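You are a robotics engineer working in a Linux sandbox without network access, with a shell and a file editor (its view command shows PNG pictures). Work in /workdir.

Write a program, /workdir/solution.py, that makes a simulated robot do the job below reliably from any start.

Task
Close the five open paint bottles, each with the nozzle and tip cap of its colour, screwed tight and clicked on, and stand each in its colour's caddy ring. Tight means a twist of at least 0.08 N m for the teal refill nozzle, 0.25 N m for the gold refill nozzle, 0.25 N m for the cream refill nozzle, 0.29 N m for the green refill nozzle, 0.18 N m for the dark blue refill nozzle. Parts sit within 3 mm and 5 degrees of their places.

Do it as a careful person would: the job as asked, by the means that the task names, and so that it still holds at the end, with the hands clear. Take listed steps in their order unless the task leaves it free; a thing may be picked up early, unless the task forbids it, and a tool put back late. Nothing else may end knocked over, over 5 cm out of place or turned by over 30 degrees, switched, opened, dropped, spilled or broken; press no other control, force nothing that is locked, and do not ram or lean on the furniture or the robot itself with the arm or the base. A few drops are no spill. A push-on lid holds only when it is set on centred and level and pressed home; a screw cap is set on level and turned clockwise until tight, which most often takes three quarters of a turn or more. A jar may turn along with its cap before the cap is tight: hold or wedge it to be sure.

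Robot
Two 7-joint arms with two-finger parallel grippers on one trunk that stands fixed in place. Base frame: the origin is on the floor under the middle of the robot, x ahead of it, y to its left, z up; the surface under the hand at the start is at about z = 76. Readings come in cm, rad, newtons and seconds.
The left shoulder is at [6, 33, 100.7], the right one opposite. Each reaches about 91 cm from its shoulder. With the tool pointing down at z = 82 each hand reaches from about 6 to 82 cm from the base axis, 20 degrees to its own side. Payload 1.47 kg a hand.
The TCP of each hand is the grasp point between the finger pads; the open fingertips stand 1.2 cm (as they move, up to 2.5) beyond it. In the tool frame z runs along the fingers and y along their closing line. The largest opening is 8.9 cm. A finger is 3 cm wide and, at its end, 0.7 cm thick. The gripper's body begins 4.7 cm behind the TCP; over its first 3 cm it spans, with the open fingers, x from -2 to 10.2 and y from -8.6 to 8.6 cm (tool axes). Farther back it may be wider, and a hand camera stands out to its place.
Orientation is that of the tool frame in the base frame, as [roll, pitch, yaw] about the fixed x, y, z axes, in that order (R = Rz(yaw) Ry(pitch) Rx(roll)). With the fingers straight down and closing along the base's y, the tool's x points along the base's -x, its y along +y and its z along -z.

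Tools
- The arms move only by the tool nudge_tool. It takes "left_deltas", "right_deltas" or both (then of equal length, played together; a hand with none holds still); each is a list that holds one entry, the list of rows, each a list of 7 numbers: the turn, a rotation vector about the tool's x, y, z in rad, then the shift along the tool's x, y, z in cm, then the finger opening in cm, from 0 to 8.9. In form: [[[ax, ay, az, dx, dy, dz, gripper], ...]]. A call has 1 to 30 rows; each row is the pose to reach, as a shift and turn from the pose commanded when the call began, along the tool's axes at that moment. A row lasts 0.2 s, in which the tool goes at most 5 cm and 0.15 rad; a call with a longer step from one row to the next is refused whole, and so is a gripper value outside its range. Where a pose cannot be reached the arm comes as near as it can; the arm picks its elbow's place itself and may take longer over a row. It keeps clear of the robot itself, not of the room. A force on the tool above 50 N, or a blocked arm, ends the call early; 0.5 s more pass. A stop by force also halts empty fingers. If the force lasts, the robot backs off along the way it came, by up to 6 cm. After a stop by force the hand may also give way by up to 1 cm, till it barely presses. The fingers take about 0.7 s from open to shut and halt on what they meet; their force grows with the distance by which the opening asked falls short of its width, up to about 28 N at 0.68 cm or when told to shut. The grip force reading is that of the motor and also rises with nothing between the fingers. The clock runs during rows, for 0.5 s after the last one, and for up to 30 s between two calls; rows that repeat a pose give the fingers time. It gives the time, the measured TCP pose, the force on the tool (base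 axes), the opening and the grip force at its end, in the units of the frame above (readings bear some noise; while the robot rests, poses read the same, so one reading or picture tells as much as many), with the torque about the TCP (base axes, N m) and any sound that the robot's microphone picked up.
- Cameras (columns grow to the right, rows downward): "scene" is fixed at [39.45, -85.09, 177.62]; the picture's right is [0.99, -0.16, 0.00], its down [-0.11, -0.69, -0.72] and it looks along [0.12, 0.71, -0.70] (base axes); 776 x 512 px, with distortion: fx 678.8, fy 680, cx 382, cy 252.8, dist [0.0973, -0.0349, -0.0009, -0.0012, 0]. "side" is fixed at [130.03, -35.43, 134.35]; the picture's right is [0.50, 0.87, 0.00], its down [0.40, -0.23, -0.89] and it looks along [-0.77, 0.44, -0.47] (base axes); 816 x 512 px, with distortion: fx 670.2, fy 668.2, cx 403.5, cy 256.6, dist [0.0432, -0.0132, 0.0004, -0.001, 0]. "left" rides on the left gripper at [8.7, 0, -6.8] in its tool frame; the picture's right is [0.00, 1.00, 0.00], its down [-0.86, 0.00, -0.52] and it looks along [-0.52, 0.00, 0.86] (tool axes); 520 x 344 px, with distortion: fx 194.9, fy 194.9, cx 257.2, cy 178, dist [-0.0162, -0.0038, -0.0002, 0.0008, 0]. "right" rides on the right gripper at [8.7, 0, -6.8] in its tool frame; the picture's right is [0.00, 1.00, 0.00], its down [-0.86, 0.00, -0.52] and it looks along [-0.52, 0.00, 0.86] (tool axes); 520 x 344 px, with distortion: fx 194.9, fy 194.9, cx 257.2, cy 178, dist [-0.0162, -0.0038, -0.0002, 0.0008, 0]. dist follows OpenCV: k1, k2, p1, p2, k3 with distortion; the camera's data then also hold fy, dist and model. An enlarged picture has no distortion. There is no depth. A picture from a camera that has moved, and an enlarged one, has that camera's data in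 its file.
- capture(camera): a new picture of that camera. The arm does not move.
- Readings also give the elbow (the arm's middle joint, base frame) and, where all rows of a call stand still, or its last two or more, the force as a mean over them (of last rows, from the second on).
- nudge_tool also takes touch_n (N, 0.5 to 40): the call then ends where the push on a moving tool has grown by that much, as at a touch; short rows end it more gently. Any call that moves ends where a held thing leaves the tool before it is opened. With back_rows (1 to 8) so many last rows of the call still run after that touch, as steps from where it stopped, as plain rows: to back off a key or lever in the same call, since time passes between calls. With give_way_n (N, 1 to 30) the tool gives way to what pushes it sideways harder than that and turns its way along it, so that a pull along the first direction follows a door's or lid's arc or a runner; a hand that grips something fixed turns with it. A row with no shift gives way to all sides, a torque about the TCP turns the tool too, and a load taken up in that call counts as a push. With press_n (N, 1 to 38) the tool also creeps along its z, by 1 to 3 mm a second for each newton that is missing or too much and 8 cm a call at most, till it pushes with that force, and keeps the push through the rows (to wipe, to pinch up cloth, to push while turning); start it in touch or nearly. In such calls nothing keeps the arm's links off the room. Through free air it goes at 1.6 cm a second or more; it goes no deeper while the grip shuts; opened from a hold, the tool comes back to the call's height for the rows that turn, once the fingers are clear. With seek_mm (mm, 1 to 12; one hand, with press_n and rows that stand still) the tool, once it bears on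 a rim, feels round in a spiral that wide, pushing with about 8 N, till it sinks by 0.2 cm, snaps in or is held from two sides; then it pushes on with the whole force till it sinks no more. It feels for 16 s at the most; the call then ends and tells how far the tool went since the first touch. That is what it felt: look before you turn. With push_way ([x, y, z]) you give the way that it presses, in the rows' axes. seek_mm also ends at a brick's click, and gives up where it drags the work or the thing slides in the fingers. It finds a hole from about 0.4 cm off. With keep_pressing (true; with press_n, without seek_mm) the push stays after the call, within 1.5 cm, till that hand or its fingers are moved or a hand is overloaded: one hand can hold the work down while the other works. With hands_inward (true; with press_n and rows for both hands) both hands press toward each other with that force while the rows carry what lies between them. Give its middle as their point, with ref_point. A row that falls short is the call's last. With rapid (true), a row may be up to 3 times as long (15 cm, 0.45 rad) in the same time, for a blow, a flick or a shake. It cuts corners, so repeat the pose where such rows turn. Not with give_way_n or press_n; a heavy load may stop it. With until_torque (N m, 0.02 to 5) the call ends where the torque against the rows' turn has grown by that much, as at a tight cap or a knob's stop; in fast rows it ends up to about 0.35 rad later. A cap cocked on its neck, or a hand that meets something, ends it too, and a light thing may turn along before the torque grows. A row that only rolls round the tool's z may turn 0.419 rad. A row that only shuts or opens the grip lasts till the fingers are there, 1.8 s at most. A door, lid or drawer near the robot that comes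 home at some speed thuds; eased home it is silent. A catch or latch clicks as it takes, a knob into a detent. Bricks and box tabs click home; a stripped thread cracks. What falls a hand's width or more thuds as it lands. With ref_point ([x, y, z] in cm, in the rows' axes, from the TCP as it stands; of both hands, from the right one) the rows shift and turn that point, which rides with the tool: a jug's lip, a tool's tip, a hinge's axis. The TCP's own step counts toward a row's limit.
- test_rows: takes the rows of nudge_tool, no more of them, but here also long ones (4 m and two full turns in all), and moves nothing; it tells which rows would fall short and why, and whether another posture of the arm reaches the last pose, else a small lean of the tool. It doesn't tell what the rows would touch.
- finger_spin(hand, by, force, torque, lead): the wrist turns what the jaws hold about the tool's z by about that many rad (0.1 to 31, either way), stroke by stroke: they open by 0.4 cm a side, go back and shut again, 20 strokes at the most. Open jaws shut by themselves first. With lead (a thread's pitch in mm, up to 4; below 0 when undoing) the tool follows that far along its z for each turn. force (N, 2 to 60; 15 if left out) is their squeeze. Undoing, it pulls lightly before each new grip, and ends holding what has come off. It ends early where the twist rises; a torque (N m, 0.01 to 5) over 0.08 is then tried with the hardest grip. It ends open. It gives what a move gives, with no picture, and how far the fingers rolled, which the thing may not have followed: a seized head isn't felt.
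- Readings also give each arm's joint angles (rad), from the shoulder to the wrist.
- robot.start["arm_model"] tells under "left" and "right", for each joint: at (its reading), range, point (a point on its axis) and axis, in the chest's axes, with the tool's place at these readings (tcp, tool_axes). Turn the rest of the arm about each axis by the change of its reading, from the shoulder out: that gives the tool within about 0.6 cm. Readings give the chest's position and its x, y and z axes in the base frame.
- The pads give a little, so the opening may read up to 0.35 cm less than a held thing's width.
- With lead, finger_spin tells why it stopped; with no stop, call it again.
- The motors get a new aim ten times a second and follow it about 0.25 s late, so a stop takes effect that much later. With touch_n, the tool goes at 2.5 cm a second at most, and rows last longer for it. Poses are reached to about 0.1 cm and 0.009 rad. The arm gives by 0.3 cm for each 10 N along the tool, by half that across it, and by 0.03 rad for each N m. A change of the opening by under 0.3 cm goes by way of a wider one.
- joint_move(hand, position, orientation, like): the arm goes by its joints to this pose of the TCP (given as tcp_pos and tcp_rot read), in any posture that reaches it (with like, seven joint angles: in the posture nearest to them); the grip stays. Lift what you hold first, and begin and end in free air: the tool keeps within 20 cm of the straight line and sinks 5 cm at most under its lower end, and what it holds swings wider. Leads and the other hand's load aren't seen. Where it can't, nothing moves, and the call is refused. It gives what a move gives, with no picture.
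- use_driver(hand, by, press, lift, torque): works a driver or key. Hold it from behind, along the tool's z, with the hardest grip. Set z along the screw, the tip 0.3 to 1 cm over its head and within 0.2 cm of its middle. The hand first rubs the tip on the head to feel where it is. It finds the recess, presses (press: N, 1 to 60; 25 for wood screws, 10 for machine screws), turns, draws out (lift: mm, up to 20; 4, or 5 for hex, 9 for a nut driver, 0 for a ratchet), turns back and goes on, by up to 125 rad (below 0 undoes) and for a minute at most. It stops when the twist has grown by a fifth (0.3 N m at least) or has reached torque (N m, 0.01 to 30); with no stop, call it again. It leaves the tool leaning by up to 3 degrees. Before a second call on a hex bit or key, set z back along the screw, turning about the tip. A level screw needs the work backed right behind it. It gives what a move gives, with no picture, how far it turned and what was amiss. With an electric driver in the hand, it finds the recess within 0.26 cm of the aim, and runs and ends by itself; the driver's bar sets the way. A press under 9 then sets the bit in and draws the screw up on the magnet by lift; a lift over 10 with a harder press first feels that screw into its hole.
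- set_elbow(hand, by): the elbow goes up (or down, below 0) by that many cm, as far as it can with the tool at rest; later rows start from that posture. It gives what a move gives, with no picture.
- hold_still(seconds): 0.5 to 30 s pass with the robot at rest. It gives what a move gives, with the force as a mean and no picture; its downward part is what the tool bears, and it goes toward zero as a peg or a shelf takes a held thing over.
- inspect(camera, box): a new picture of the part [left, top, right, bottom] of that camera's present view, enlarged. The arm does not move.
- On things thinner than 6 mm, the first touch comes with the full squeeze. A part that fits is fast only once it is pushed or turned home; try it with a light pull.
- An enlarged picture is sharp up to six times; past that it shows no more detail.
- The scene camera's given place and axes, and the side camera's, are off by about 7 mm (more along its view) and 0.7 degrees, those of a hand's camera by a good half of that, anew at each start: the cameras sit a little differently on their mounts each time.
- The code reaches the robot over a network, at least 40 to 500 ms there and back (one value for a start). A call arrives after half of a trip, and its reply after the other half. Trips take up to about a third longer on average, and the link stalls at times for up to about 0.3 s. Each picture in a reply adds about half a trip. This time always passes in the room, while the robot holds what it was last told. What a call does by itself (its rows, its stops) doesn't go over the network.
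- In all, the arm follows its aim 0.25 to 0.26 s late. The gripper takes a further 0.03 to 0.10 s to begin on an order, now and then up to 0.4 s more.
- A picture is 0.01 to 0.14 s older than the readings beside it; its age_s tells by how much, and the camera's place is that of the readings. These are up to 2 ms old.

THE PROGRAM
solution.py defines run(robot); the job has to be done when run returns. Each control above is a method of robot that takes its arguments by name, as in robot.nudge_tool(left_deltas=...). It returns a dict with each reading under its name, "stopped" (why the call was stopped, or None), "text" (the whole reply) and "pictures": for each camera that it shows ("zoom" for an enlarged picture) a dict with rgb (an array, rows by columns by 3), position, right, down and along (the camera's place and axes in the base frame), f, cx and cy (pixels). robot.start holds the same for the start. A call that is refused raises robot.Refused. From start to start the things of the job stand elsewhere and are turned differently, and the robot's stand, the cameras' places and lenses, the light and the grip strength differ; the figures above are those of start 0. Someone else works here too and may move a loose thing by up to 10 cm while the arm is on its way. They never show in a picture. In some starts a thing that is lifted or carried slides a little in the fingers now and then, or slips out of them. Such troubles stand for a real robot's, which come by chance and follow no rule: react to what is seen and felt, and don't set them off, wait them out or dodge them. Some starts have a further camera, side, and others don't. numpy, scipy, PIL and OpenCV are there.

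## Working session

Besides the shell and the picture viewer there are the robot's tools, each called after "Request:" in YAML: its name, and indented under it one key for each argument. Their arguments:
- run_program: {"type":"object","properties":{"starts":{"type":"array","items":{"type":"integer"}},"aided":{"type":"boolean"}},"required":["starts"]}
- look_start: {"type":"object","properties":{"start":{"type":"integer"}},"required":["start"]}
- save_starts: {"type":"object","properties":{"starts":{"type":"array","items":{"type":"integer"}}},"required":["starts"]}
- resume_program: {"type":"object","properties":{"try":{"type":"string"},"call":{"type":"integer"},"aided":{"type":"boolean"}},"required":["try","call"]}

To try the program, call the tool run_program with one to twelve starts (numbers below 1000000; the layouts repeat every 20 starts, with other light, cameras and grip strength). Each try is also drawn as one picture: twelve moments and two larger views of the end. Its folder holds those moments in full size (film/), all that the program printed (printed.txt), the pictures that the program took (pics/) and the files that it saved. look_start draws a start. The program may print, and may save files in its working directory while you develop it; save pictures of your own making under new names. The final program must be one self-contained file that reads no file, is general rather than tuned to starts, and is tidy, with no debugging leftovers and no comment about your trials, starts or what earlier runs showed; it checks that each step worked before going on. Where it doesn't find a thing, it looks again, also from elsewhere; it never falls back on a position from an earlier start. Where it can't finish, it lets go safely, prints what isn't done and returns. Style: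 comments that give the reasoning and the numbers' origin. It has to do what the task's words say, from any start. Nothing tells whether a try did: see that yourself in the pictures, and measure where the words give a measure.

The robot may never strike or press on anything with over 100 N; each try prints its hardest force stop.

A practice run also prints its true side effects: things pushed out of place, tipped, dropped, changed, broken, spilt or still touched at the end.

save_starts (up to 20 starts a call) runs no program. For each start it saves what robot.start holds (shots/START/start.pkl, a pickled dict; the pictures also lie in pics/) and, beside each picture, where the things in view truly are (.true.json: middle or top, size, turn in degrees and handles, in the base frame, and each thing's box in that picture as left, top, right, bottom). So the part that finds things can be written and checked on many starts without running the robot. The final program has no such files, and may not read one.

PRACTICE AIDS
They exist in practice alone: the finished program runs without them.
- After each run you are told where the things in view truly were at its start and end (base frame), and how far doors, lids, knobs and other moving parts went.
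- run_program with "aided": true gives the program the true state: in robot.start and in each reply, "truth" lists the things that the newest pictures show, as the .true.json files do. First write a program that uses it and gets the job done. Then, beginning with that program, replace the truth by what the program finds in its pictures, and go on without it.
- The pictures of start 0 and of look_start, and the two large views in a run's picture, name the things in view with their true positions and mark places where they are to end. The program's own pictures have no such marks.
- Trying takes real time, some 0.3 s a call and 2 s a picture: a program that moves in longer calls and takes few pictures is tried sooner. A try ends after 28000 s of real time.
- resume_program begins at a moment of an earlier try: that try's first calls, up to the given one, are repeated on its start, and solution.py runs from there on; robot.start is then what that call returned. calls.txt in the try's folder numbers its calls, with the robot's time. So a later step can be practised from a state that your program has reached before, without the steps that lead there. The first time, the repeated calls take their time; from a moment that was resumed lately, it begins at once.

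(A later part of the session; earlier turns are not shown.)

```bash
cd /workdir; cat src/45_world.py
```

```text
# ---------------------------------------------------------------- what is where

STANDING = [1, 1, .05, .001, .001, .001]
LYING = [1.5, 1.5, .05, .02, .02, .4]
LEANING = [.6, .6, .4, .2, .2, .2]
# Least rating at which a thing counts as seen. Right poses rate 0.35 to 0.95, wrong ones under 0.2.
SEEN = {'bottle': .22, 'nozzle': .25, 'cap': .45, 'ring': .25}
SURE, LIKELY = 1.3, .5
# How high a thing's foot is over that of what it goes on or in, and how far it slides to get there.
SEATS = {'nozzle': (11.5, .7), 'cap': (13.7, 1.6), 'bottle': (0, 3.15)}


class World:
    """The things of the job, the surfaces they stand on, and all else that the arms must not touch."""
    CORNER = np.array([0, -100, TABLE])

    def __init__(self):
        self.things = {(kind, colour): Thing(kind, colour, [0, 0, 0]) for kind in SEEN for colour in COLOURS}
        self.lost, self.ghosts = set(self.things.values()), []
        self.mat = self.strip = self.base = self.board = self.samples = self.pegs = self.clutter = None

    @property
    def floors(self):
        return [box for box in (self.mat, self.strip, self.base) if box]

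    @property
    def walls(self):
        return [box for box in (self.board, self.samples) if box]

    def loose(self, without=()):
        """The things whose place is known and that no hand carries."""
        return [thing for thing in self.things.values()
                if not thing.hand and thing not in self.lost and thing not in without]

    def put(self, thing, pose):
        thing.foot, thing.axis, thing.hand = pose.foot, pose.axis, None
        self.lost.discard(thing)

    def seat(self, thing):
        """What a thing is to go on or in, and its pose there; None while that is not ready for it."""
        onto = self.things['ring' if thing.kind == 'bottle' else 'bottle', thing.colour]
        ready = onto in self.loose() and (thing.kind != 'cap' or 'nozzle' in onto.parts)
        return (onto, thing.copy(onto.at(SEATS[thing.kind][0]), onto.axis)) if ready else None

    def seated(self, thing):
        onto, goal = self.seat(thing) or (None, None)
        return bool(onto and thing in self.loose() and norm(thing.foot - goal.foot) < .5 and norm(thing.axis - goal.axis) < .15)

    def balls(self, without=()):
        return np.concatenate([NO_BALLS] + [thing.balls() for thing in self.loose(without)])

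    def support(self, X):
        """The height of the surface under points."""
        return np.max([TABLE + 0 * X[..., 0]] + [np.where(box.inset(X) > 0, box.top, TABLE) for box in self.floors], 0)

    def resting(self, thing, middle, yaw=None):
        """Poses at rest under a point: standing, or lying with the top toward `yaw`. Near the edge of
        a floor there is one for each level."""
        shape = thing.shape
        tilt = 0. if yaw is None else shape.lying
        axis = np.sin(tilt) * heading(yaw or 0.) + np.cos(tilt) * UP
        x, y, _ = middle - axis * shape.height / 2
        levels = sorted(set(self.support(middle + 1.2 * heading(np.arange(8) * np.pi / 4))))
        rise = np.max(shape.outline @ [np.sin(tilt), -np.cos(tilt)])
        return [thing.copy([x, y, z + rise], axis) for z in levels]

    def anchored(self, thing):
        """A copy of a thing; if that stands on a floor, then exactly so. Measurements start from this,
        or their errors would add up."""
        for pose in self.resting(thing, thing.middle):
            if thing.tilt < 2 and abs(pose.foot[2] - thing.foot[2]) < .35:
                return pose
        return thing.copy()

    def room(self, balls, without=(), extra=()):
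        """Least distance of each group of spheres from the floors, and (up to 4 cm) from everything else."""
        X, r = balls[..., :3].reshape(-1, 3), balls[..., 3].ravel()
        bottom = X[:, 2] - r
        floor, rest = bottom - TABLE, np.full(len(r), 4.)
        for box, gap in [(box, floor) for box in self.floors] + [(box, rest) for box in self.walls]:
            near = np.flatnonzero(bottom < box.top + 4)
            gap[near] = np.minimum(gap[near], box.distance(X[near]) - r[near])
        x, y, z = np.float32(X.T)
        reach = np.float32(r + 4)
        for thing in [*self.loose(without), *extra] + [self.pegs] * bool(self.pegs):
            centre, size = thing.bounds()
            centre = np.float32(centre)
            near = np.flatnonzero((x - centre[0]) ** 2 + (y - centre[1]) ** 2 + (z - centre[2]) ** 2 < (reach + size) ** 2)
            if len(near):
                rest[near] = np.minimum(rest[near], thing.distance(X[near]) - r[near])
        if self.clutter is not None:
            cells = np.clip(np.int32(X - self.CORNER + .5), 0, np.array(self.clutter.shape) - 1)
            rest = np.minimum(rest, self.clutter[tuple(cells.T)] - r)
        return floor.reshape(balls.shape[:-1]).min(-1), rest.reshape(balls.shape[:-1]).min(-1)

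    def set_floors(self, top):
        """Find the mat, and the strip on it with its five pegs, 4.5 cm apart and 1.3 cm high."""
        self.mat = top.mat()
        self.strip = self.mat and top.strip(lambda X: (self.mat.inset(X) > 0) & (self.base.inset(X) < -1))
        if self.strip:
            feet = self.strip.middle + np.outer(np.arange(-9, 10, 4.5), self.strip.axes[:, 0])
            self.pegs = Balls(np.array([(*foot[:2], self.strip.top + h, .35) for foot in feet for h in (.35, 1.)]))

    def set_base(self):
        """The caddy's base plate, 31 by 7.6 cm, lies under the row of rings."""
        feet = np.array([self.things['ring', colour].foot for colour in COLOURS])
        x, y, _ = feet[-1] - feet[0]
        self.base = upright_box(feet.mean(0), np.arctan2(y, x), 31, 7.6, TABLE - 1, TABLE + MAT + CADDY_BASE)

    def set_samples(self, points):
        """Five finished bottles lie side by side on the board, 1 cm or more behind its edge. A box of
        their size leaves the hand more room at that edge than the scattered stereo points would."""
        board = self.board
        on = points[(board.inset(points) > 1) & (np.abs(points[:, 2] - board.top - 3.5) < 1.5)]
        if len(on) > 300:
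            across = np.median((on - board.middle) @ board.axes[:, 1])
            self.samples = Box(board.middle + board.axes @ [-5, across, board.half[2] + 2.25], board.axes, (18, 27, 4.5), .25)

    def set_clutter(self, points):
        """Keep the stereo points that belong to nothing known, as a map of distances in 1 cm cells."""
        known = [thing.distance(points) for thing in self.loose()] + [box.distance(points) for box in self.walls]
        points = points[(np.min(known, 0) > 2.5) & (points[:, 0] > 22)]
        counts = np.histogramdd(points - self.CORNER + .5, [np.arange(n + 1) for n in (120, 200, 60)])[0]
        # Mismatches give lone points; real edges give dozens within a cell's neighbourhood.
        solid = (counts > 0) & (27 * ndimage.uniform_filter(counts, 3) > 8)
        # A point is good to about 1 cm.
        self.clutter = np.float32(ndimage.distance_transform_edt(~solid) - 1) if solid.any() else None

    def best_views(self, views, place, count):
        others = self.balls()
        others = others[norm(others[:, :3] - place) > 6]
        views = [view for view in views if view.shows(place[None], others)[0]]
        return sorted(views, key=lambda view: norm(view.origin - place) / view.f)[:count]

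    def belief(self, pose, views, thing):
        """A pose's rating in units of the least that counts as seen; less if little of it is in sight,
        or if the thing was sought there in vain before, and nothing if it is inside something else."""
        score, share = rate(pose, views, self.balls([thing]))
        sound = pose.kind == 'ring' or self.room(pose.balls())[0] > -.55 and all(
            other.distance(pose.middle) > 0 or other.kind != 'ring' and pose.middle[2] > TABLE + 11
            for other in self.loose([thing]))
        failures = sum(ghost is thing and norm(place - pose.middle) < 1.5 for ghost, place in self.ghosts)
        return sound * .7 ** failures * score / SEEN[pose.kind] * share / (share + 1)

    def refine(self, thing, guess, views):
        """The belief in the best pose near a guess, and that pose. One at rest is preferred to a free one."""
        others, free, reach = self.balls([thing]), guess.copy(), .3 + .3 * thing.shape.radius
        views = self.best_views(views, guess.middle, 10)
        for _ in range(2):
            fit([free], views, reach, LEANING, others)
        rated = [(.85 * self.belief(free, views, thing), free)]
        yaw, doubt = (None, STANDING) if free.tilt < 45 else (np.arctan2(free.axis[1], free.axis[0]), LYING)
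        for pose in self.resting(thing, free.middle, yaw):
            fit([pose], views, reach, doubt, others)
            rated.append((self.belief(pose, views, thing), pose))
        return max(rated, key=lambda pair: pair[0])

    def search(self, thing, top, thorough):
        """The best pose of a lost thing, and the belief in it: on its seat, or where the top view suggests."""
        def allowed(places):
            taken = [other.distance(places) - (2.5 if other.kind == 'bottle' else .7) for other in self.loose()]
            return np.min(taken + [6 - box.inset(places) for box in self.walls], 0) > 0

        others, seat = self.balls(), self.seat(thing)
        found = [self.refine(thing, seat[1], top.views) if seat else (0, None)]
        yaws = [None, *np.radians(np.arange(0, 360, 30))] if thorough else [None]
        for place in top.guesses(thing.kind, thing.colour, allowed)[:10 if thorough else 4]:
            if found[-1][0] > SURE:
                break
            views = self.best_views(top.views, place + UP * thing.shape.height / 4, 4)
            poses = [pose for yaw in yaws for pose in self.resting(thing, place, yaw)]
            for pose in poses:
                fit([pose], views, .45 + .4 * pose.shape.radius, LYING if pose.tilt > 45 else STANDING, others)
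            poses.sort(key=lambda pose: -rate(pose, views, others)[0])
            found.append(max((self.refine(thing, pose, top.views) for pose in poses[:1 + 2 * thorough]),
                             key=lambda pair: pair[0]))
        return max(found, key=lambda pair: pair[0])
```

```bash
cd /workdir; cat src/30_vision.py src/40_find.py
```

```text
# ---------------------------------------------------------------- measuring in pictures

def ramp(x, low, high):
    return np.clip((x - low) / (high - low), 0, 1)


def tones(rgb):
    """Log red/green, log blue/green and log brightness; the offset tames noise in the dark."""
    L = np.log(rgb + 10)
    return np.stack([L[..., 0] - L[..., 1], L[..., 2] - L[..., 1], L.mean(-1)], -1)


def likeness(colour, tone, lit=False):
    """0 to 1: how well tones, taken relative to the grey table, match a colour. Shade and gloss move
    a colour along a ray from grey, so each test is a wedge round that ray. Shaded cream
    looks like wood, so `lit` asks for cream that is about as bright as the table."""
    red, blue, light = tone[..., 0], tone[..., 1], tone[..., 2]
    if colour == 'teal':
        return ramp(-red, .2, .5) * ramp(np.abs(blue - .08), .4, .2)
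    if colour == 'green':
        return ramp(-blue, .2, .5) * ramp(-red, .06, .22)
    if colour == 'gold':
        return ramp(-blue, .33, .55) * ramp(red, .12, .25) * ramp(-blue - 1.3 * red, -.04, .14)
    if colour == 'cream':
        hue = ramp(-blue, .09, .17) * ramp(-blue, .42, .3) * ramp(red, -.02, .05) * ramp(red + .1 * light, .27, .2)
        return hue * ramp(light, -.5, -.05) if lit else hue
    dark = ramp(-light, .5, 1.) * ramp(red, -.35, -.15)
    return dark * (ramp(blue, -.05, .12) if colour == 'dark blue' else ramp(blue, -.45, -.2))


class PoseError:
    """Shift (cm) and turn (rad) of a camera from where it is said to be, in its own axes."""

    def __init__(self, shift, turn):
        self.value, self.doubt = np.zeros(6), np.r_[shift, turn, turn, turn]


class View:
    """An undistorted picture of a hand's camera, with the robot's state when it was taken."""

    def __init__(self, picture, hand, mount, stance, tools, body, pads, walls):
        self.rgb = cv2.GaussianBlur(np.ascontiguousarray(picture['rgb']), (0, 0), .6)
        self.origin = np.array(picture['position'], float)
        self.axes = Rotation.from_matrix(np.array([picture[k] for k in ('right', 'down', 'along')]).T).as_matrix()
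        self.f, self.centre = picture['f'], np.array([picture['cx'], picture['cy']])
        self.size = np.array(self.rgb.shape[1::-1])
        self.hand, self.mount, self.stance, self.tools = hand, mount, stance, tools
        self.pads, self.walls = pads, walls
        depth = (body[:, :3] - self.origin) @ self.axes[:, 2]
        margin = self.f * (2 * body[:, 3:] + 1) / np.maximum(depth, .01)[:, None]
        self.body = body[(depth > 0) & (np.abs(self.pixels(body[:, :3]) - self.size / 2) < self.size / 2 + margin).all(1)]
        # Exposure and white balance change from picture to picture; table and mat are the grey card.
        tone = tones(np.float32(self.rgb[::5, ::5])).reshape(-1, 3)
        self.grey = np.float32([0, 0, 5.05])
        for width in (.3, .15):
            grey = tone[(np.abs(tone - self.grey) < [width, width, .8]).all(1)]
            if len(grey) > 200:
                self.grey = np.median(grey, 0)

    def camera(self):
        """The camera's place and axes, corrected for the errors of its mount and of the arm's stance."""
        error = self.mount.value + self.stance.value
        return self.origin + self.axes @ error[:3], self.axes @ rotation(error[3:])

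    def pixels(self, X):
        eye, axes = self.camera()
        X = (X - eye) @ axes
        return self.centre + self.f * X[..., :2] / np.maximum(X[..., 2:], .01)

    def shows(self, X, balls=NO_BALLS):
        """Whether points are in the picture, and not behind the robot, a wall or one of the spheres."""
        uv, eye = self.pixels(X), self.camera()[0]
        seen = ((uv > 2) & (uv < self.size - 3)).all(-1)
        seen[seen] = ~hidden(eye, X[seen], np.r_[self.body, balls])
        for wall in self.pads + self.walls:
            seen &= ~wall.hides(eye, X)
        return seen

    def sample(self, uv):
        return np.float32(cv2.remap(self.rgb, np.float32(uv), None, cv2.INTER_LINEAR, borderMode=cv2.BORDER_REPLICATE))

    def matches(self, colours, rgb, lit=False):
        tone = tones(rgb) - self.grey
        # Cream in full light is overexposed, which bleaches it to pale yellow.
        bleached = (rgb[..., 0] > 249) & (rgb[..., 1] > 235) & (rgb[..., 2] < 238)
        return [np.maximum(likeness(colour, tone, lit), bleached & (colour == 'cream')) for colour in colours]

    def place(self, thing):
        """The thing in the base frame at the time of the picture, and the axes its pose is given in."""
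        p, R = self.tools[thing.hand] if thing.hand else (np.zeros(3), np.eye(3))
        return thing.copy(p + R @ thing.foot, R @ thing.axis), R


class Edges:
    """What one view says about a thing: along each normal of its expected contour, where edges are."""

    def __init__(self, thing, view, reach, others):
        thing, frame = view.place(thing)
        eye, axes = view.camera()
        self.view, self.count = view, 0
        if not (np.abs(view.pixels(thing.at([0, thing.height / 2, thing.height])) / view.size - .5) < .6).all(1).any():
            return
        X, across, black = thing.contour(eye)
        seen = view.shows(X + .05 * across, others)
        X, across, black = X[seen], across[seen], black[seen]
        self.count, self.share = len(X), seen.mean()
        if not self.count:
            return
        local, normal = (X - eye) @ axes, across @ axes
        gain = view.f / local[:, 2:] / norm(normal[:, :2])[:, None]
        self.scale = view.f / local[:, 2].mean()
        # Pixels along the normal for each cm and rad that the thing, or the camera, moves.
        self.by_thing = gain * np.c_[across @ frame, np.cross(X - thing.middle, across) @ frame]
        self.by_camera = -gain * np.c_[normal, np.cross(local, normal)]
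        span = int(max(reach, .2) * self.scale) + 9
        self.offsets = np.arange(-span, span + 1.)
        uv = view.pixels(X)[:, None] + self.offsets[:, None] * unit(normal[:, None, :2])
        rgb = view.sample(uv)
        inside = np.where(black[:, None], *view.matches(('black', thing.colour), rgb))
        # Shadows change brightness alone, so a change of hue counts threefold.
        change = np.gradient(rgb, axis=1)
        slope = norm(3 * change - 2 * change.mean(-1, keepdims=True)) + 1e-3
        peak = (slope / ndimage.maximum_filter1d(slope, 5, axis=1)) ** 4
        # Seen along its axis, a thing's glossy wall mirrors the table and loses its own colour.
        glancing = ramp(norm(np.cross(unit(X - eye), thing.axis)), .45, .25)
        within = np.maximum(ndimage.maximum_filter1d(inside, 5, axis=1, origin=2), .7 * glancing[:, None])
        beyond = ndimage.minimum_filter1d(inside, 4, axis=1, origin=-2)
        # In deep shade all is dark; a dark thing then stands out by being darker still.
        dark = black | (thing.colour == 'dark blue')
        light = np.log(rgb.mean(-1) + 10)
        beyond[dark] *= ramp(np.roll(light, -3, 1) - np.roll(light, 3, 1), .5, .1)[dark]
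        faint = np.minimum(12, 3 + .1 * rgb.mean(-1))
        self.strength = peak * slope ** 2 / (slope ** 2 + faint ** 2) * (.1 + .9 * within * (1 - .85 * beyond))
        self.black, self.normal = black, unit(normal[:, :2])

    def nearest(self, expected, width):
        """The edge near the expected offset on each normal, and how far to trust it."""
        width = np.hypot(width * self.scale, 1.1)
        weight = self.strength * np.exp(-.5 * ((self.offsets - expected[:, None]) / width) ** 2)
        total = weight.sum(1) + 1e-6
        return weight @ self.offsets / total, total / (total + .4)

    def agreement(self):
        """0 to 1: how much of the contour has a fitting edge within a millimetre or so, beyond what the
        texture just outside would give by chance. The weakest side counts extra, for a straight edge of
        something else fits one or two sides only."""
        near = 1.1 + .06 * self.scale
        hits, chance = (self.strength[:, np.abs(self.offsets - shift) <= near].max(1) for shift in (0, 2 * near + 2.5))
        hits = np.maximum(hits - chance, 0)
        sides = np.maximum(self.normal @ heading(np.arange(8) * np.pi / 4)[:, :2].T, 0) ** 2
        sides = np.c_[sides, self.black]
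        return hits.mean() ** .6 * np.min((hits @ sides + hits.mean()) / (sides.sum(0) + 1)) ** .4


def fit(things, views, reach, doubt, others=NO_BALLS, errors=()):
    """Move things till their contours and the pictures agree (least squares, coarse to fine).

    `reach` is how far off (cm) the contours may be at first. `doubt` holds the prior's standard
    deviations for the shift (cm) and the turn (rad), along the axes the things' poses are given in.
    `errors` lists camera pose errors to solve for as well.
    """
    errors = list(dict.fromkeys(errors))
    slot = {error: 6 * (len(things) + i) + np.arange(6) for i, error in enumerate(errors)}
    doubts = np.broadcast_to(doubt, (len(things), 6))
    prior = 1 / np.concatenate([*doubts, *(error.doubt for error in errors)]) ** 2
    total = np.concatenate([0 * doubts.ravel(), *(error.value for error in errors)])
    for reach in (reach, reach / 2.5, reach / 6):
        rows = []
        for view in views:
            balls = [view.place(thing)[0].balls() for thing in things]
            for i, thing in enumerate(things):
                edges = Edges(thing, view, reach, np.concatenate([others, *balls[:i], *balls[i + 1:]]))
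                if edges.count > 5:
                    slots = [slot[error] for error in (view.mount, view.stance) if error in slot]
                    rows.append((edges, np.concatenate([6 * i + np.arange(6), *slots]),
                                 np.hstack([edges.by_thing] + [edges.by_camera] * len(slots))))
        step, swell = np.zeros(len(prior)), np.zeros(len(rows))
        for width in reach * np.array([.6, .5, .4, .3, .2, .15]):
            H, g = np.diag(prior), -prior * total
            for k, (edges, index, J) in enumerate(rows):
                expected = J @ step[index]
                offset, trust = edges.nearest(expected + swell[k], width)
                # Neighbouring edge points err together: 1.5 px each, and 0.4 mm for the outline itself.
                weight = trust / (1.5 ** 2 + (.04 * edges.scale) ** 2)
                # Blur and gloss swell or shrink a whole contour by a little; that says nothing of its pose.
                share = weight / (weight.sum() + 1 / (.3 + .02 * edges.scale) ** 2)
                swell[k] = share @ (offset - expected)
                weighted = (J - share @ J).T * weight
                H[np.ix_(index, index)] += weighted @ J
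                g[index] += weighted @ offset
            step = np.linalg.solve(H, g)
        total += step
        for thing, change in zip(things, step.reshape(-1, 6)):
            middle, thing.axis = thing.middle + change[:3], rotation(change[3:]) @ thing.axis
            thing.foot = middle - thing.axis * thing.shape.height / 2
        for error, index in slot.items():
            error.value = total[index]


def rate(thing, views, fixed=NO_BALLS, beside=()):
    """How well contour and colour are borne out (0 to 1), and how many views' worth of it is in sight."""
    scores, shares = [], []
    for view in views:
        others = np.concatenate([fixed] + [view.place(other)[0].balls() for other in beside])
        edges = Edges(thing, view, 0, others)
        if edges.count > 5 and edges.share > .25:
            placed = view.place(thing)[0]
            marks = placed.at(thing.shape.marks)
            # Gloss runs along the axis, so look to either side of it too.
            aside = .35 * unit(np.cross(placed.axis, placed.foot - view.origin))
            marks = np.r_[marks, marks + aside, marks - aside]
            marks = marks[view.shows(marks, others)]
            # Where only a nozzle's collar is in sight, its colour is neither proved nor disproved.
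            colour = .6
            if len(marks) and edges.black.mean() < .68:
                colour = np.sort(view.matches([thing.colour], view.sample(view.pixels(marks)[None]), True), None)[-3:].mean()
            scores.append(edges.agreement() * (.15 + .85 * min(1, 1.3 * colour)))
            shares.append(edges.share)
    return (np.average(scores, weights=shares), sum(shares)) if shares else (0., 0.)
# ---------------------------------------------------------------- finding things

class TopView:
    """The table seen from above, made by averaging many pictures at some height. What is at that
    height comes out sharp and strong; what is higher or lower is smeared out by the parallax."""
    CELL = .3

    def __init__(self, views):
        self.views, self.layers = views, {}
        self.x, self.y = np.arange(22, 96, self.CELL), np.arange(-69, 72, self.CELL)

    def grid(self, z):
        return np.stack(np.broadcast_arrays(self.x[:, None], self.y, z), -1)

    def average(self, z, measure):
        """The mean over the views of measure(view, rgb), which gives a stack of images."""
        X, total = self.grid(z), 0
        count = np.zeros(X.shape[:2], np.float32)
        for view in self.views:
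            coarse = X[::4, ::4]
            seen = view.shows(coarse.reshape(-1, 3)).reshape(coarse.shape[:2])
            if seen.any():
                rows, columns = (np.flatnonzero(seen.any(k)) * 4 for k in (1, 0))
                part = np.s_[rows[0]:rows[-1] + 1, columns[0]:columns[-1] + 1]
                uv = view.pixels(X[part])
                seen = np.kron(seen, np.ones((4, 4), bool))[part] & ((uv > 0) & (uv < view.size - 1)).all(-1)
                images = np.array(measure(view, view.sample(uv)))
                total = np.zeros((len(images),) + count.shape, np.float32) if np.isscalar(total) else total
                total[(..., *part)] += seen * images
                count[part] += seen
        return total / (count + .3)

    def layer(self, h):
        """For each colour, the mean likeness at h above the table."""
        if h not in self.layers:
            names = COLOURS + ('black',)
            means = self.average(TABLE + h, lambda view, rgb: view.matches(names, rgb, True))
            self.layers[h] = dict(zip(names, means))
        return self.layers[h]

    def blur(self, image, cm):
        return cv2.GaussianBlur(image, (0, 0), cm / self.CELL)

    def guesses(self, kind, colour, allowed):
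        """Where the middle of such a thing might be, the likeliest places first."""
        if kind == 'bottle':
            low, mid, high = (self.layer(h)[colour] for h in (2.6, 5.1, 9))
            maps, inner, outer = [(low + mid + high) / 3, low - high], 1.8, 6
        elif kind == 'nozzle':
            maps = [np.sqrt(self.blur(self.layer(h)[colour], .7) * self.blur(self.layer(h)['black'], .7))
                    for h in (1.8, 1.)]
            # A nozzle that lies in the shade may show nothing but its black collar.
            maps, inner, outer = maps + [.3 * self.layer(1.)['black']], .4, 2.5
        else:
            maps, inner, outer = [self.layer(h)[colour] for h in (1.8, 1., 3.3)], .3, 1.2
        score = np.max([self.blur(image, inner) - self.blur(image, outer) for image in maps], 0)
        top = np.argwhere((score == ndimage.maximum_filter(score, int(5 * inner / self.CELL))) & (score > .02))
        top = top[np.argsort(-score[tuple(top.T)])][:300]
        places = np.c_[self.x[top[:, 0]], self.y[top[:, 1]], np.full(len(top), TABLE + 1.5)]
        return places[allowed(places)]

    def rings(self):
        """The caddy's row of rings, at the place and direction where all five rims show best."""
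        r = self.CELL * np.hypot(*np.mgrid[-15:16, -15:16])
        rim, round_it = np.abs(r - 2.55) < .25, np.abs(r - 3.7) < .5
        kernel = np.float32(rim / rim.sum() - .5 * round_it / round_it.sum())
        maps = [self.blur(cv2.filter2D(self.layer(5.1)[colour], -1, kernel), .3) for colour in COLOURS]
        best = []
        for yaw in np.radians(np.arange(0, 360, 2.)):
            step = heading(yaw)[:2] * RING_PITCH / self.CELL
            score = sum(np.roll(m, np.int32(np.round((2 - k) * step)), (0, 1)) for k, m in enumerate(maps))
            best.append((score.max(), yaw, *np.unravel_index(score.argmax(), score.shape)))
        _, yaw, i, j = max(best)
        middle = np.array([self.x[i], self.y[j], TABLE + MAT + CADDY_BASE])
        return [Thing('ring', colour, middle + (k - 2) * RING_PITCH * heading(yaw))
                for k, colour in enumerate(COLOURS)]

    def slab(self, mask, top):
        """The box round the largest patch of a mask, or None."""
        labels, count = ndimage.label(ndimage.binary_opening(mask, np.ones((5, 5))))
        if not count:
            return None
        cells = np.argwhere(labels == 1 + np.bincount(labels.ravel())[1:].argmax())
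        (i, j), size, angle = cv2.minAreaRect(np.float32(cells))
        return upright_box([self.x[0] + i * self.CELL, self.y[0] + j * self.CELL], np.radians(angle + 90 * (size[1] > size[0])),
                   *(self.CELL * np.sort(size)[::-1]), TABLE - 1, top)

    def mat(self):
        """The mat is the large patch that is bluer than the table, by about 0.15 in log blue/red."""
        def measure(view, rgb):
            tone = tones(rgb)
            grey = (np.abs(tone - view.grey) < [.15, .2, .7]).all(-1)
            return [grey, grey * (tone[..., 1] - tone[..., 0])]
        share, blue = self.average(TABLE + MAT, measure)
        blue = self.blur(blue, .3) / (self.blur(share, .3) + .01)
        plain = (share > .5) & (self.grid(0.)[..., 0] < 80)
        low, high = np.percentile(blue[plain], [25, 85])
        return self.slab(plain & (blue > (low + high) / 2), TABLE + MAT)

    def strip(self, free):
        """The wooden peg strip: the largest patch of wood among the grid cells that `free` allows."""
        def measure(view, rgb):
            red, blue, _ = np.moveaxis(tones(rgb) - view.grey, -1, 0)
            return [(red > .12) & (blue < -.12)]
        z = TABLE + MAT + STRIP
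        return self.slab((self.average(z, measure)[0] > .55) & free(self.grid(z)), z)


# Thicknesses and spacings in cm, measured in the pictures.
MAT, STRIP, CADDY_BASE, RING_PITCH = .8, .8, 1.2, 6.


def stereo(views):
    """Points on edges and texture, from three wide views a few cm apart (a plane sweep)."""
    def detail(view):
        light = np.log(np.float32(view.rgb[:240]).mean(-1) + 10)
        return cv2.GaussianBlur(light, (0, 0), .7) - cv2.GaussianBlur(light, (0, 0), 3)

    def lens(view):
        return np.array([[view.f, 0, view.centre[0]], [0, view.f, view.centre[1]], [0, 0, 1]])

    first, (eye, axes), (own, *others) = views[0], views[0].camera(), map(detail, views)
    v, u = np.nonzero(cv2.Canny(np.uint8(np.clip(128 + 300 * own, 0, 255)), 25, 50))
    # Inverse depths from 110 to 11 cm, in steps of about half a pixel of parallax.
    nearness = np.arange(1 / 110, 1 / 11, 1 / 1100)
    cost = np.zeros((len(nearness), len(u)), np.float32)
    for view, other in zip(views[1:], others):
        origin, frame = view.camera()
        for k, near in enumerate(nearness):
            H = lens(view) @ frame.T @ (axes + near * np.outer(eye - origin, UP)) @ np.linalg.inv(lens(first))
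            moved = cv2.warpPerspective(other, H, own.shape[::-1], flags=cv2.INTER_LINEAR | cv2.WARP_INVERSE_MAP)
            cost[k] += cv2.blur((moved - own) ** 2, (7, 7))[v, u]
    k, n = np.clip(cost.argmin(0), 1, len(cost) - 2), np.arange(len(u))
    before, best, after = cost[k - 1, n], cost[k, n], cost[k + 1, n]
    rival = np.where(np.abs(np.arange(len(cost))[:, None] - k) > 4, cost, np.inf).min(0)
    near = nearness[k] + np.clip(.5 * (before - after) / (before + after - 2 * best + 1e-9), -1, 1) / 1100
    X = eye + np.c_[(np.c_[u, v] - first.centre) / first.f, np.ones(len(u))] / near[:, None] @ axes.T
    X = X[(best < .35 * rival) & (best < .5 * cv2.blur(own ** 2, (7, 7))[v, u]) & (X[:, 2] > TABLE + 4.5)]
    return X[np.all([view.shows(X) for view in views], 0)]


def find_board(points, views):
    """The raised board behind the mat: its front is the longest straight edge 7 to 11 cm up."""
    X = points[np.abs(points[:, 2] - TABLE - 9) < 2]
    cells = np.unique(np.round(X[:, :2] * 2), axis=0) / 2
    lines = []
    for yaw in np.radians(np.arange(-30, 30, .5)):
        counts, edges = np.histogram(cells @ heading(yaw)[:2], np.arange(20, 110, .5))
        counts = np.convolve(counts, [1, 1, 1], 'same')
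        lines.append((counts.max(), yaw, edges[counts.argmax()] + .25))
    count, yaw, depth = max(lines)
    if count < 100:
        return None
    X = X[np.abs(X @ heading(yaw) - depth) < 1]
    along = heading(yaw + np.pi / 2)
    # Other things may lie on that line too: keep the longest run without a gap of 8 cm.
    run = np.sort(X @ along)
    run = max(np.split(run, 1 + np.flatnonzero(np.diff(run) > 8)), key=np.ptp)
    ends, top = run[[0, -1]], np.median(X[:, 2])
    # Stereo is good to 1 cm. The views from all round sharpen that: near each end, look for the line
    # where the lit top meets the darker front in all of them.
    dx, dz = np.meshgrid(np.arange(-1.5, 1.5, .1), np.arange(-1.5, 1.5, .1))
    found = []
    for part in (.25, .75):
        middle = heading(yaw) * depth + along * (ends[0] + part * np.ptp(ends)) + UP * top
        lines = middle + dx[..., None] * heading(yaw) + dz[..., None] * UP
        lines = lines.reshape(-1, 1, 3) + np.linspace(-10, 10, 15)[:, None] * along
        score = np.zeros(len(lines))
        for view in views:
            seen = view.shows(lines[len(lines) // 2])
            lit, dark = (tones(view.sample(view.pixels(lines + s * (heading(yaw) + UP))))[..., 2] for s in (.15, -.15))
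            score += np.clip(lit - dark, 0, .25) @ seen
        found.append(lines[score.argmax()].mean(0))
    yaw = np.arctan2(found[0][0] - found[1][0], found[1][1] - found[0][1])
    front = np.mean(found, 0)
    # It is some 30 cm deep and 3.3 cm thick.
    return upright_box(front + 15 * heading(yaw), yaw, 30, np.ptp(ends) + 1, front[2] - 3.3, front[2])
```

```bash
cd /workdir; cat src/50_body.py src/55_eyes.py
```

```text
# ---------------------------------------------------------------- moving

class Trouble(Exception):
    """A step did not go as it should."""


class NoWay(Trouble):
    """A grasp or a path was not found or not reached; nothing has been disturbed."""


class Body:
    """The robot's controls, with its latest readings and what each hand carries."""

    def __init__(self, robot):
        self.robot, self.state, self.clicks = robot, robot.start, 0
        self.arms = {hand: Arm(robot.start, hand) for hand in HANDS}
        self.opening, self.load = dict.fromkeys(HANDS, WIDE_OPEN), dict.fromkeys(HANDS)
        self.corrections = dict.fromkeys(HANDS, (np.zeros(3), np.eye(3)))
        # Rows count from the commanded pose. The joints move in steps of 0.1 degrees, which scatters
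        # the tool by 0.5 mm round that pose, so it is reckoned along and not just read.
        self.commanded = {hand: self.pose(hand) for hand in HANDS}

    def call(self, name, **arguments):
        try:
            reply = getattr(self.robot, name)(**arguments)
        except self.robot.Refused as refusal:
            raise NoWay(f'{name} was refused ({refusal})') from None
        self.clicks += any(line.startswith('heard') and ('snap' in line or 'click' in line)
                           for line in reply.get('text', '').split('\n'))
        if 'left_tcp_pos' in reply:
            self.state = reply
        return reply

    def read(self, hand, name):
        return np.array(self.state[f'{hand}_{name}'], float)

    def pose(self, hand):
        shift, turn = self.corrections[hand]
        return self.read(hand, 'tcp_pos') + shift, turn @ Rotation.from_euler('xyz', self.read(hand, 'tcp_rot')).as_matrix()

    def correct(self, hand, p, R):
        """Take note of where the tool truly is. Its readings err by up to 2 mm, but smoothly."""
        now, axes = self.pose(hand)
        for poses in (self.corrections, self.commanded):
            poses[hand] = poses[hand][0] + p - now, rotation(rotvec(R @ axes.T @ poses[hand][1]))

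    def posture(self, hand):
        return self.read(hand, 'joint angles')

    def gap(self, hand):
        return float(self.read(hand, 'finger_gap'))

    def balls(self, hand):
        """Spheres that cover the gripper, and spheres that cover the arm, as they stand."""
        return carried(gripper_balls(self.gap(hand)), *self.pose(hand)), arm_balls(self.arms[hand], self.posture(hand))

    def pads(self, hand):
        return pad_boxes(*self.pose(hand), self.gap(hand))

    def held(self, hand):
        """What the hand carries, in the base frame."""
        (p, R), load = self.pose(hand), self.load[hand]
        return load.copy(p + R @ load.foot, R @ load.axis)

    def rows(self, hand, rows, **options):
        """Run rows of turn and shift. Returns whether a guard asked for in the options stopped them."""
        rows, (p, R), gap = np.asarray(rows, float), self.commanded[hand], self.gap(hand)
        reply = self.call('nudge_tool', **{hand + '_deltas': [[[*row, self.opening[hand]] for row in rows.tolist()]]}, **options)
        p, R, (now, axes) = p + R @ rows[-1, 3:], R @ rotation(rows[-1, :3]), self.pose(hand)
        short = 'out of reach' in reply['text']
        gain = 1 if reply['stopped'] or short or 'press_n' in options else .25
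        self.commanded[hand] = p + gain * (now - p), rotation(gain * rotvec(axes @ R.T)) @ R
        self.check_grip(hand, gap)
        if short:
            raise NoWay(f'the {hand} arm fell short')
        if reply['stopped'] and not options:
            raise Trouble(f'the {hand} arm was stopped ({reply["stopped"]})')
        return bool(reply['stopped'])

    def slide(self, hand, p, R=None, long=False, step=2.8, **options):
        """Move straight to a pose, easing in and out; `step` is the mean length of a row."""
        p0, R0 = self.commanded[hand]
        R, axis = R0 if R is None else R, self.load[hand].axis if self.load[hand] else UP
        _, turning = between(p0, R0, p, R, np.linspace(0, 1, 9), axis, long)
        # Easing peaks at 1.5 times the mean speed, which must stay within 5 cm and 0.15 rad a row.
        count = max(norm(p - p0) / step, norm(rotvec(inverse(turning[:-1]) @ turning[1:])).sum() / .09) + 1
        pieces = int(count / 30) + 1
        s = np.linspace(0, 1, int(count / pieces) + 2)[1:]
        for piece in range(pieces):
            P, turning = between(p0, R0, p, R, (piece + s * s * (3 - 2 * s)) / pieces, axis, long)
            now, axes = self.commanded[hand]
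            if self.rows(hand, np.c_[rotvec(axes.T @ turning), (P - now) @ axes], **options):
                return True
        return False

    def shift(self, hand, by, **options):
        return self.slide(hand, self.commanded[hand][0] + by, **options)

    def roll(self, hand, angle, step, **options):
        """Turn the tool about its own axis; clockwise seen from behind."""
        angles = np.linspace(0, angle, int(abs(angle) / step) + 2)[1:]
        return self.rows(hand, np.outer(angles, [0, 0, 1, 0, 0, 0]), **options)

    def fingers(self, hand, opening):
        self.opening[hand] = opening
        self.rows(hand, np.zeros((1, 6)))

    def swing(self, hand, p, R, q, retries=2):
        """Go to a pose by the joints, ending in the posture nearest to q. Where the tool would stray far
        from the straight line the robot picks a path of its own or refuses, so such a move is made in halves."""
        path = np.linspace(self.posture(hand), q, 13)
        P, axes = self.arms[hand].forward(path)[:2]
        if norm(P - np.linspace(P[0], P[-1], 13)).max() < 15 and P[:, 2].min() > min(P[0, 2], P[-1, 2]) - 3.5:
            try:
                return self.joint_move(hand, p, R, q)
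            except NoWay:
                retries -= 1
                if retries < 0:
                    raise
        self.swing(hand, P[6], axes[6], path[6], retries)
        self.swing(hand, p, R, q, retries)

    def joint_move(self, hand, p, R, q):
        gap = self.gap(hand)
        reply = self.call('joint_move', hand=hand, position=p.tolist(), like=q.tolist(),
                          orientation=euler(R).tolist())
        self.corrections[hand], self.commanded[hand] = (np.zeros(3), np.eye(3)), (p, R)
        if reply['stopped'] or norm(self.pose(hand)[0] - p) > .5:
            self.commanded[hand] = self.pose(hand)
            self.check_grip(hand, gap)
            raise Trouble(f'the {hand} arm did not arrive ({reply["stopped"]})')
        self.check_grip(hand, gap)

    def check_grip(self, hand, gap):
        """The fingers close in when what they held has gone, or has slid to a thinner part."""
        if self.load[hand] and self.gap(hand) < gap - .4:
            raise Trouble(f'the {self.load[hand]} slipped in the fingers')
# ---------------------------------------------------------------- looking

# Where a hand stops to survey the table: x, y toward its own side, z (cm); yaw, lean and roll (degrees);
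# whether it also takes a stereo triple. All lie well above the tallest things, and between them the two
# hands see each spot of the table from several sides.
STATIONS = [(27, 34, 111, 0, 15, 0, False), (34, 9, 111, -5, 40, 0, True), (50, 8, 111, 0, -4, -15, False),
            (62, 9, 111, 0, 12, 35, False), (62, 36, 111, 0, 10, -25, True), (50, 38, 112, -80, 35, 0, False),
            (50, 14, 111, 75, 35, 0, False), (42, 12, 111, 65, 55, 0, True)]


class Eyes:
    """The two hand cameras. The fixed ones are too far off and too loosely placed for this job."""

    def __init__(self, body, world):
        self.body, self.world, self.stances = body, world, {}
        self.mounts = {hand: PoseError([.4, .4, .6], .007) for hand in HANDS}
        self.lenses = {hand: body.state['pictures'][hand] for hand in HANDS}

    def look(self, hand, box=(0, 0, 1, 1)):
        """A view of a part of the camera's picture, given in fractions of its size."""
        size = np.tile(self.lenses[hand]['rgb'].shape[1::-1], 2)
        box = np.round(np.clip(box, 0, 1) * size).astype(int).tolist()
        picture = self.body.call('inspect', camera=hand, box=box)['pictures']['zoom']
        R = np.array([picture[k] for k in ('right', 'down', 'along')]).T @ CAMERA_AXES.T
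        self.body.correct(hand, picture['position'] - R @ CAMERA_AT, R)
        # The reported pose errs by up to 1 mm, alike for all pictures taken in one stance.
        stance = self.stances.setdefault(tuple(picture['position']), PoseError([.06] * 3, .0012))
        return View(picture, hand, self.mounts[hand], stance, {h: self.body.pose(h) for h in HANDS},
                    np.concatenate([balls for h in HANDS for balls in self.body.balls(h)]),
                    [pad for h in HANDS for pad in self.body.pads(h)], self.world.walls + self.world.floors)

    def zoom(self, hand, balls):
        """A view that just takes in the spheres, but with no more than about 45 pixels to the cm."""
        (p, R), lens = self.body.pose(hand), self.lenses[hand]
        X = ((balls[:, :3] - p) @ R - CAMERA_AT) @ CAMERA_AXES
        depth, size = np.maximum(X[:, 2:], 3), np.array(lens['rgb'].shape[1::-1])
        uv, margin = [lens['cx'], lens['cy']] + lens['f'] * X[:, :2] / depth, lens['f'] * (balls[:, 3:] + 1.3) / depth
        low, high = np.clip([(uv - margin).min(0) / size, (uv + margin).max(0) / size], 0, 1)
        half = np.clip(max(*(high - low), lens['f'] / depth.mean() / 45), 1 / 6, 1) / 2
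        middle = np.clip((low + high) / 2, half, 1 - half)
        return self.look(hand, np.r_[middle - half, middle + half])

    def tour(self, hand, shift):
        """Views from all stations, moved by `shift`, and the stereo triples among them."""
        arm, views, triples = self.body.arms[hand], [], []
        for x, y, z, yaw, lean, roll, triple in STATIONS:
            p, R = np.array([x, arm.side * y, z]) + shift, tool_axes(*np.radians([arm.side * yaw, lean, arm.side * roll]))
            q, strain = arm.postures(p, R)
            try:
                self.body.swing(hand, p, R, q[strain.argmin()])
            except NoWay:
                continue
            # The lower part of the picture shows only the fingers.
            views += [self.look(hand, (left, 0, left + .54, .54)) for left in (.04, .42)]
            if triple:
                triples.append([self.look(hand)])
                for step in 3.5 * heading(np.radians(arm.side * yaw) + np.array([0, arm.side * np.pi / 2])):
                    self.body.slide(hand, p + step, R)
                    triples[-1].append(self.look(hand))
        return views, triples

    def calibrate(self, views, reach, stances=False):
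        """Fit the standing things, and with them how the cameras sit on their mounts."""
        standing = [thing for thing in self.world.loose() if thing.tilt < 1]
        errors = [*self.mounts.values()] + [view.stance for view in views if stances]
        fit(standing, views, reach, [2, 2, .1, .001, .001, .001], errors=errors)

    def locate(self, views, triples):
        """Bring the world up to date: confirm what is known, and search for the rest."""
        world = self.world

        def search(kind, thorough, enough):
            for thing in [thing for thing in world.things.values() if thing in world.lost and thing.kind == kind]:
                belief, pose = world.search(thing, top, thorough)
                if belief > enough:
                    world.put(thing, pose)

        def confirm():
            for thing in world.loose():
                belief, pose = world.refine(thing, thing, views)
                if thing.kind != 'ring':
                    world.put(thing, pose)
                if belief < LIKELY:
                    world.lost.add(thing)

        def screen():
            for view in views:
                view.walls = world.walls + world.floors
            return TopView(views)

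        confirm()
        rings = [world.things['ring', colour] for colour in COLOURS]
        if world.lost.intersection(rings):
            for ring, pose in zip(rings, TopView(views).rings()):
                world.put(ring, pose)
        self.calibrate(views, 1.2)
        world.set_base()
        world.set_floors(TopView(views))
        if not world.mat:
            raise Trouble('the mat was not found')
        top = screen()
        search('bottle', False, SURE)
        self.calibrate(views, .8)
        points = np.concatenate([stereo(triple) for triple in triples])
        world.board = find_board(points, views) or world.board
        if world.board:
            world.set_samples(points)
        # Sure finds first: they rule out their places for the doubtful ones.
        top = screen()
        search('nozzle', False, SURE)
        search('cap', False, SURE)
        self.calibrate(views, .4, True)
        for kind in ('bottle', 'nozzle', 'cap'):
            search(kind, True, LIKELY)
        confirm()
        world.set_base()
        world.set_clutter(points)

    def measure(self, things, views, doubts):
        """Fit things to close views, in the frame of the first view's arm; whichever is in sight but not
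        borne out is lost. A held thing is felt to be there, however poorly it shows."""
        world, others, fits = self.world, self.world.balls(things), []
        for view in views:
            view.stance.doubt = np.repeat((.03, .001) if view.hand == views[0].hand else (.2, .002), 3)
        # A wide search may lock on to the wrong edges, so it must rate twice as well as a narrow one.
        for reach, slack, credit in ((.35, 1, 2), (1., 3, 1)):
            poses = [thing.copy() if thing.hand else world.anchored(thing) for thing in things]
            for view in views:
                view.stance.value = np.zeros(6)
            fit(poses, views, reach, np.multiply(doubts, [slack, slack, 1, slack, slack, slack]), others,
                [view.stance for view in views])
            ratings = [rate(pose, views, others, [other for other in poses if other is not pose]) for pose in poses]
            fits.append((credit * np.prod([score + .03 for score, _ in ratings]), poses, ratings))
        _, poses, ratings = max(fits, key=lambda fit: fit[0])
        for thing, pose, (score, share) in zip(things, poses, ratings):
            if not thing.hand and share > .3 and score < .45 * SEEN[thing.kind]:
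                world.lost.add(thing)
                world.ghosts.append((thing, thing.middle))
                raise Trouble(f'the {thing} is not where it should be')
            thing.foot, thing.axis = pose.foot, pose.axis
```

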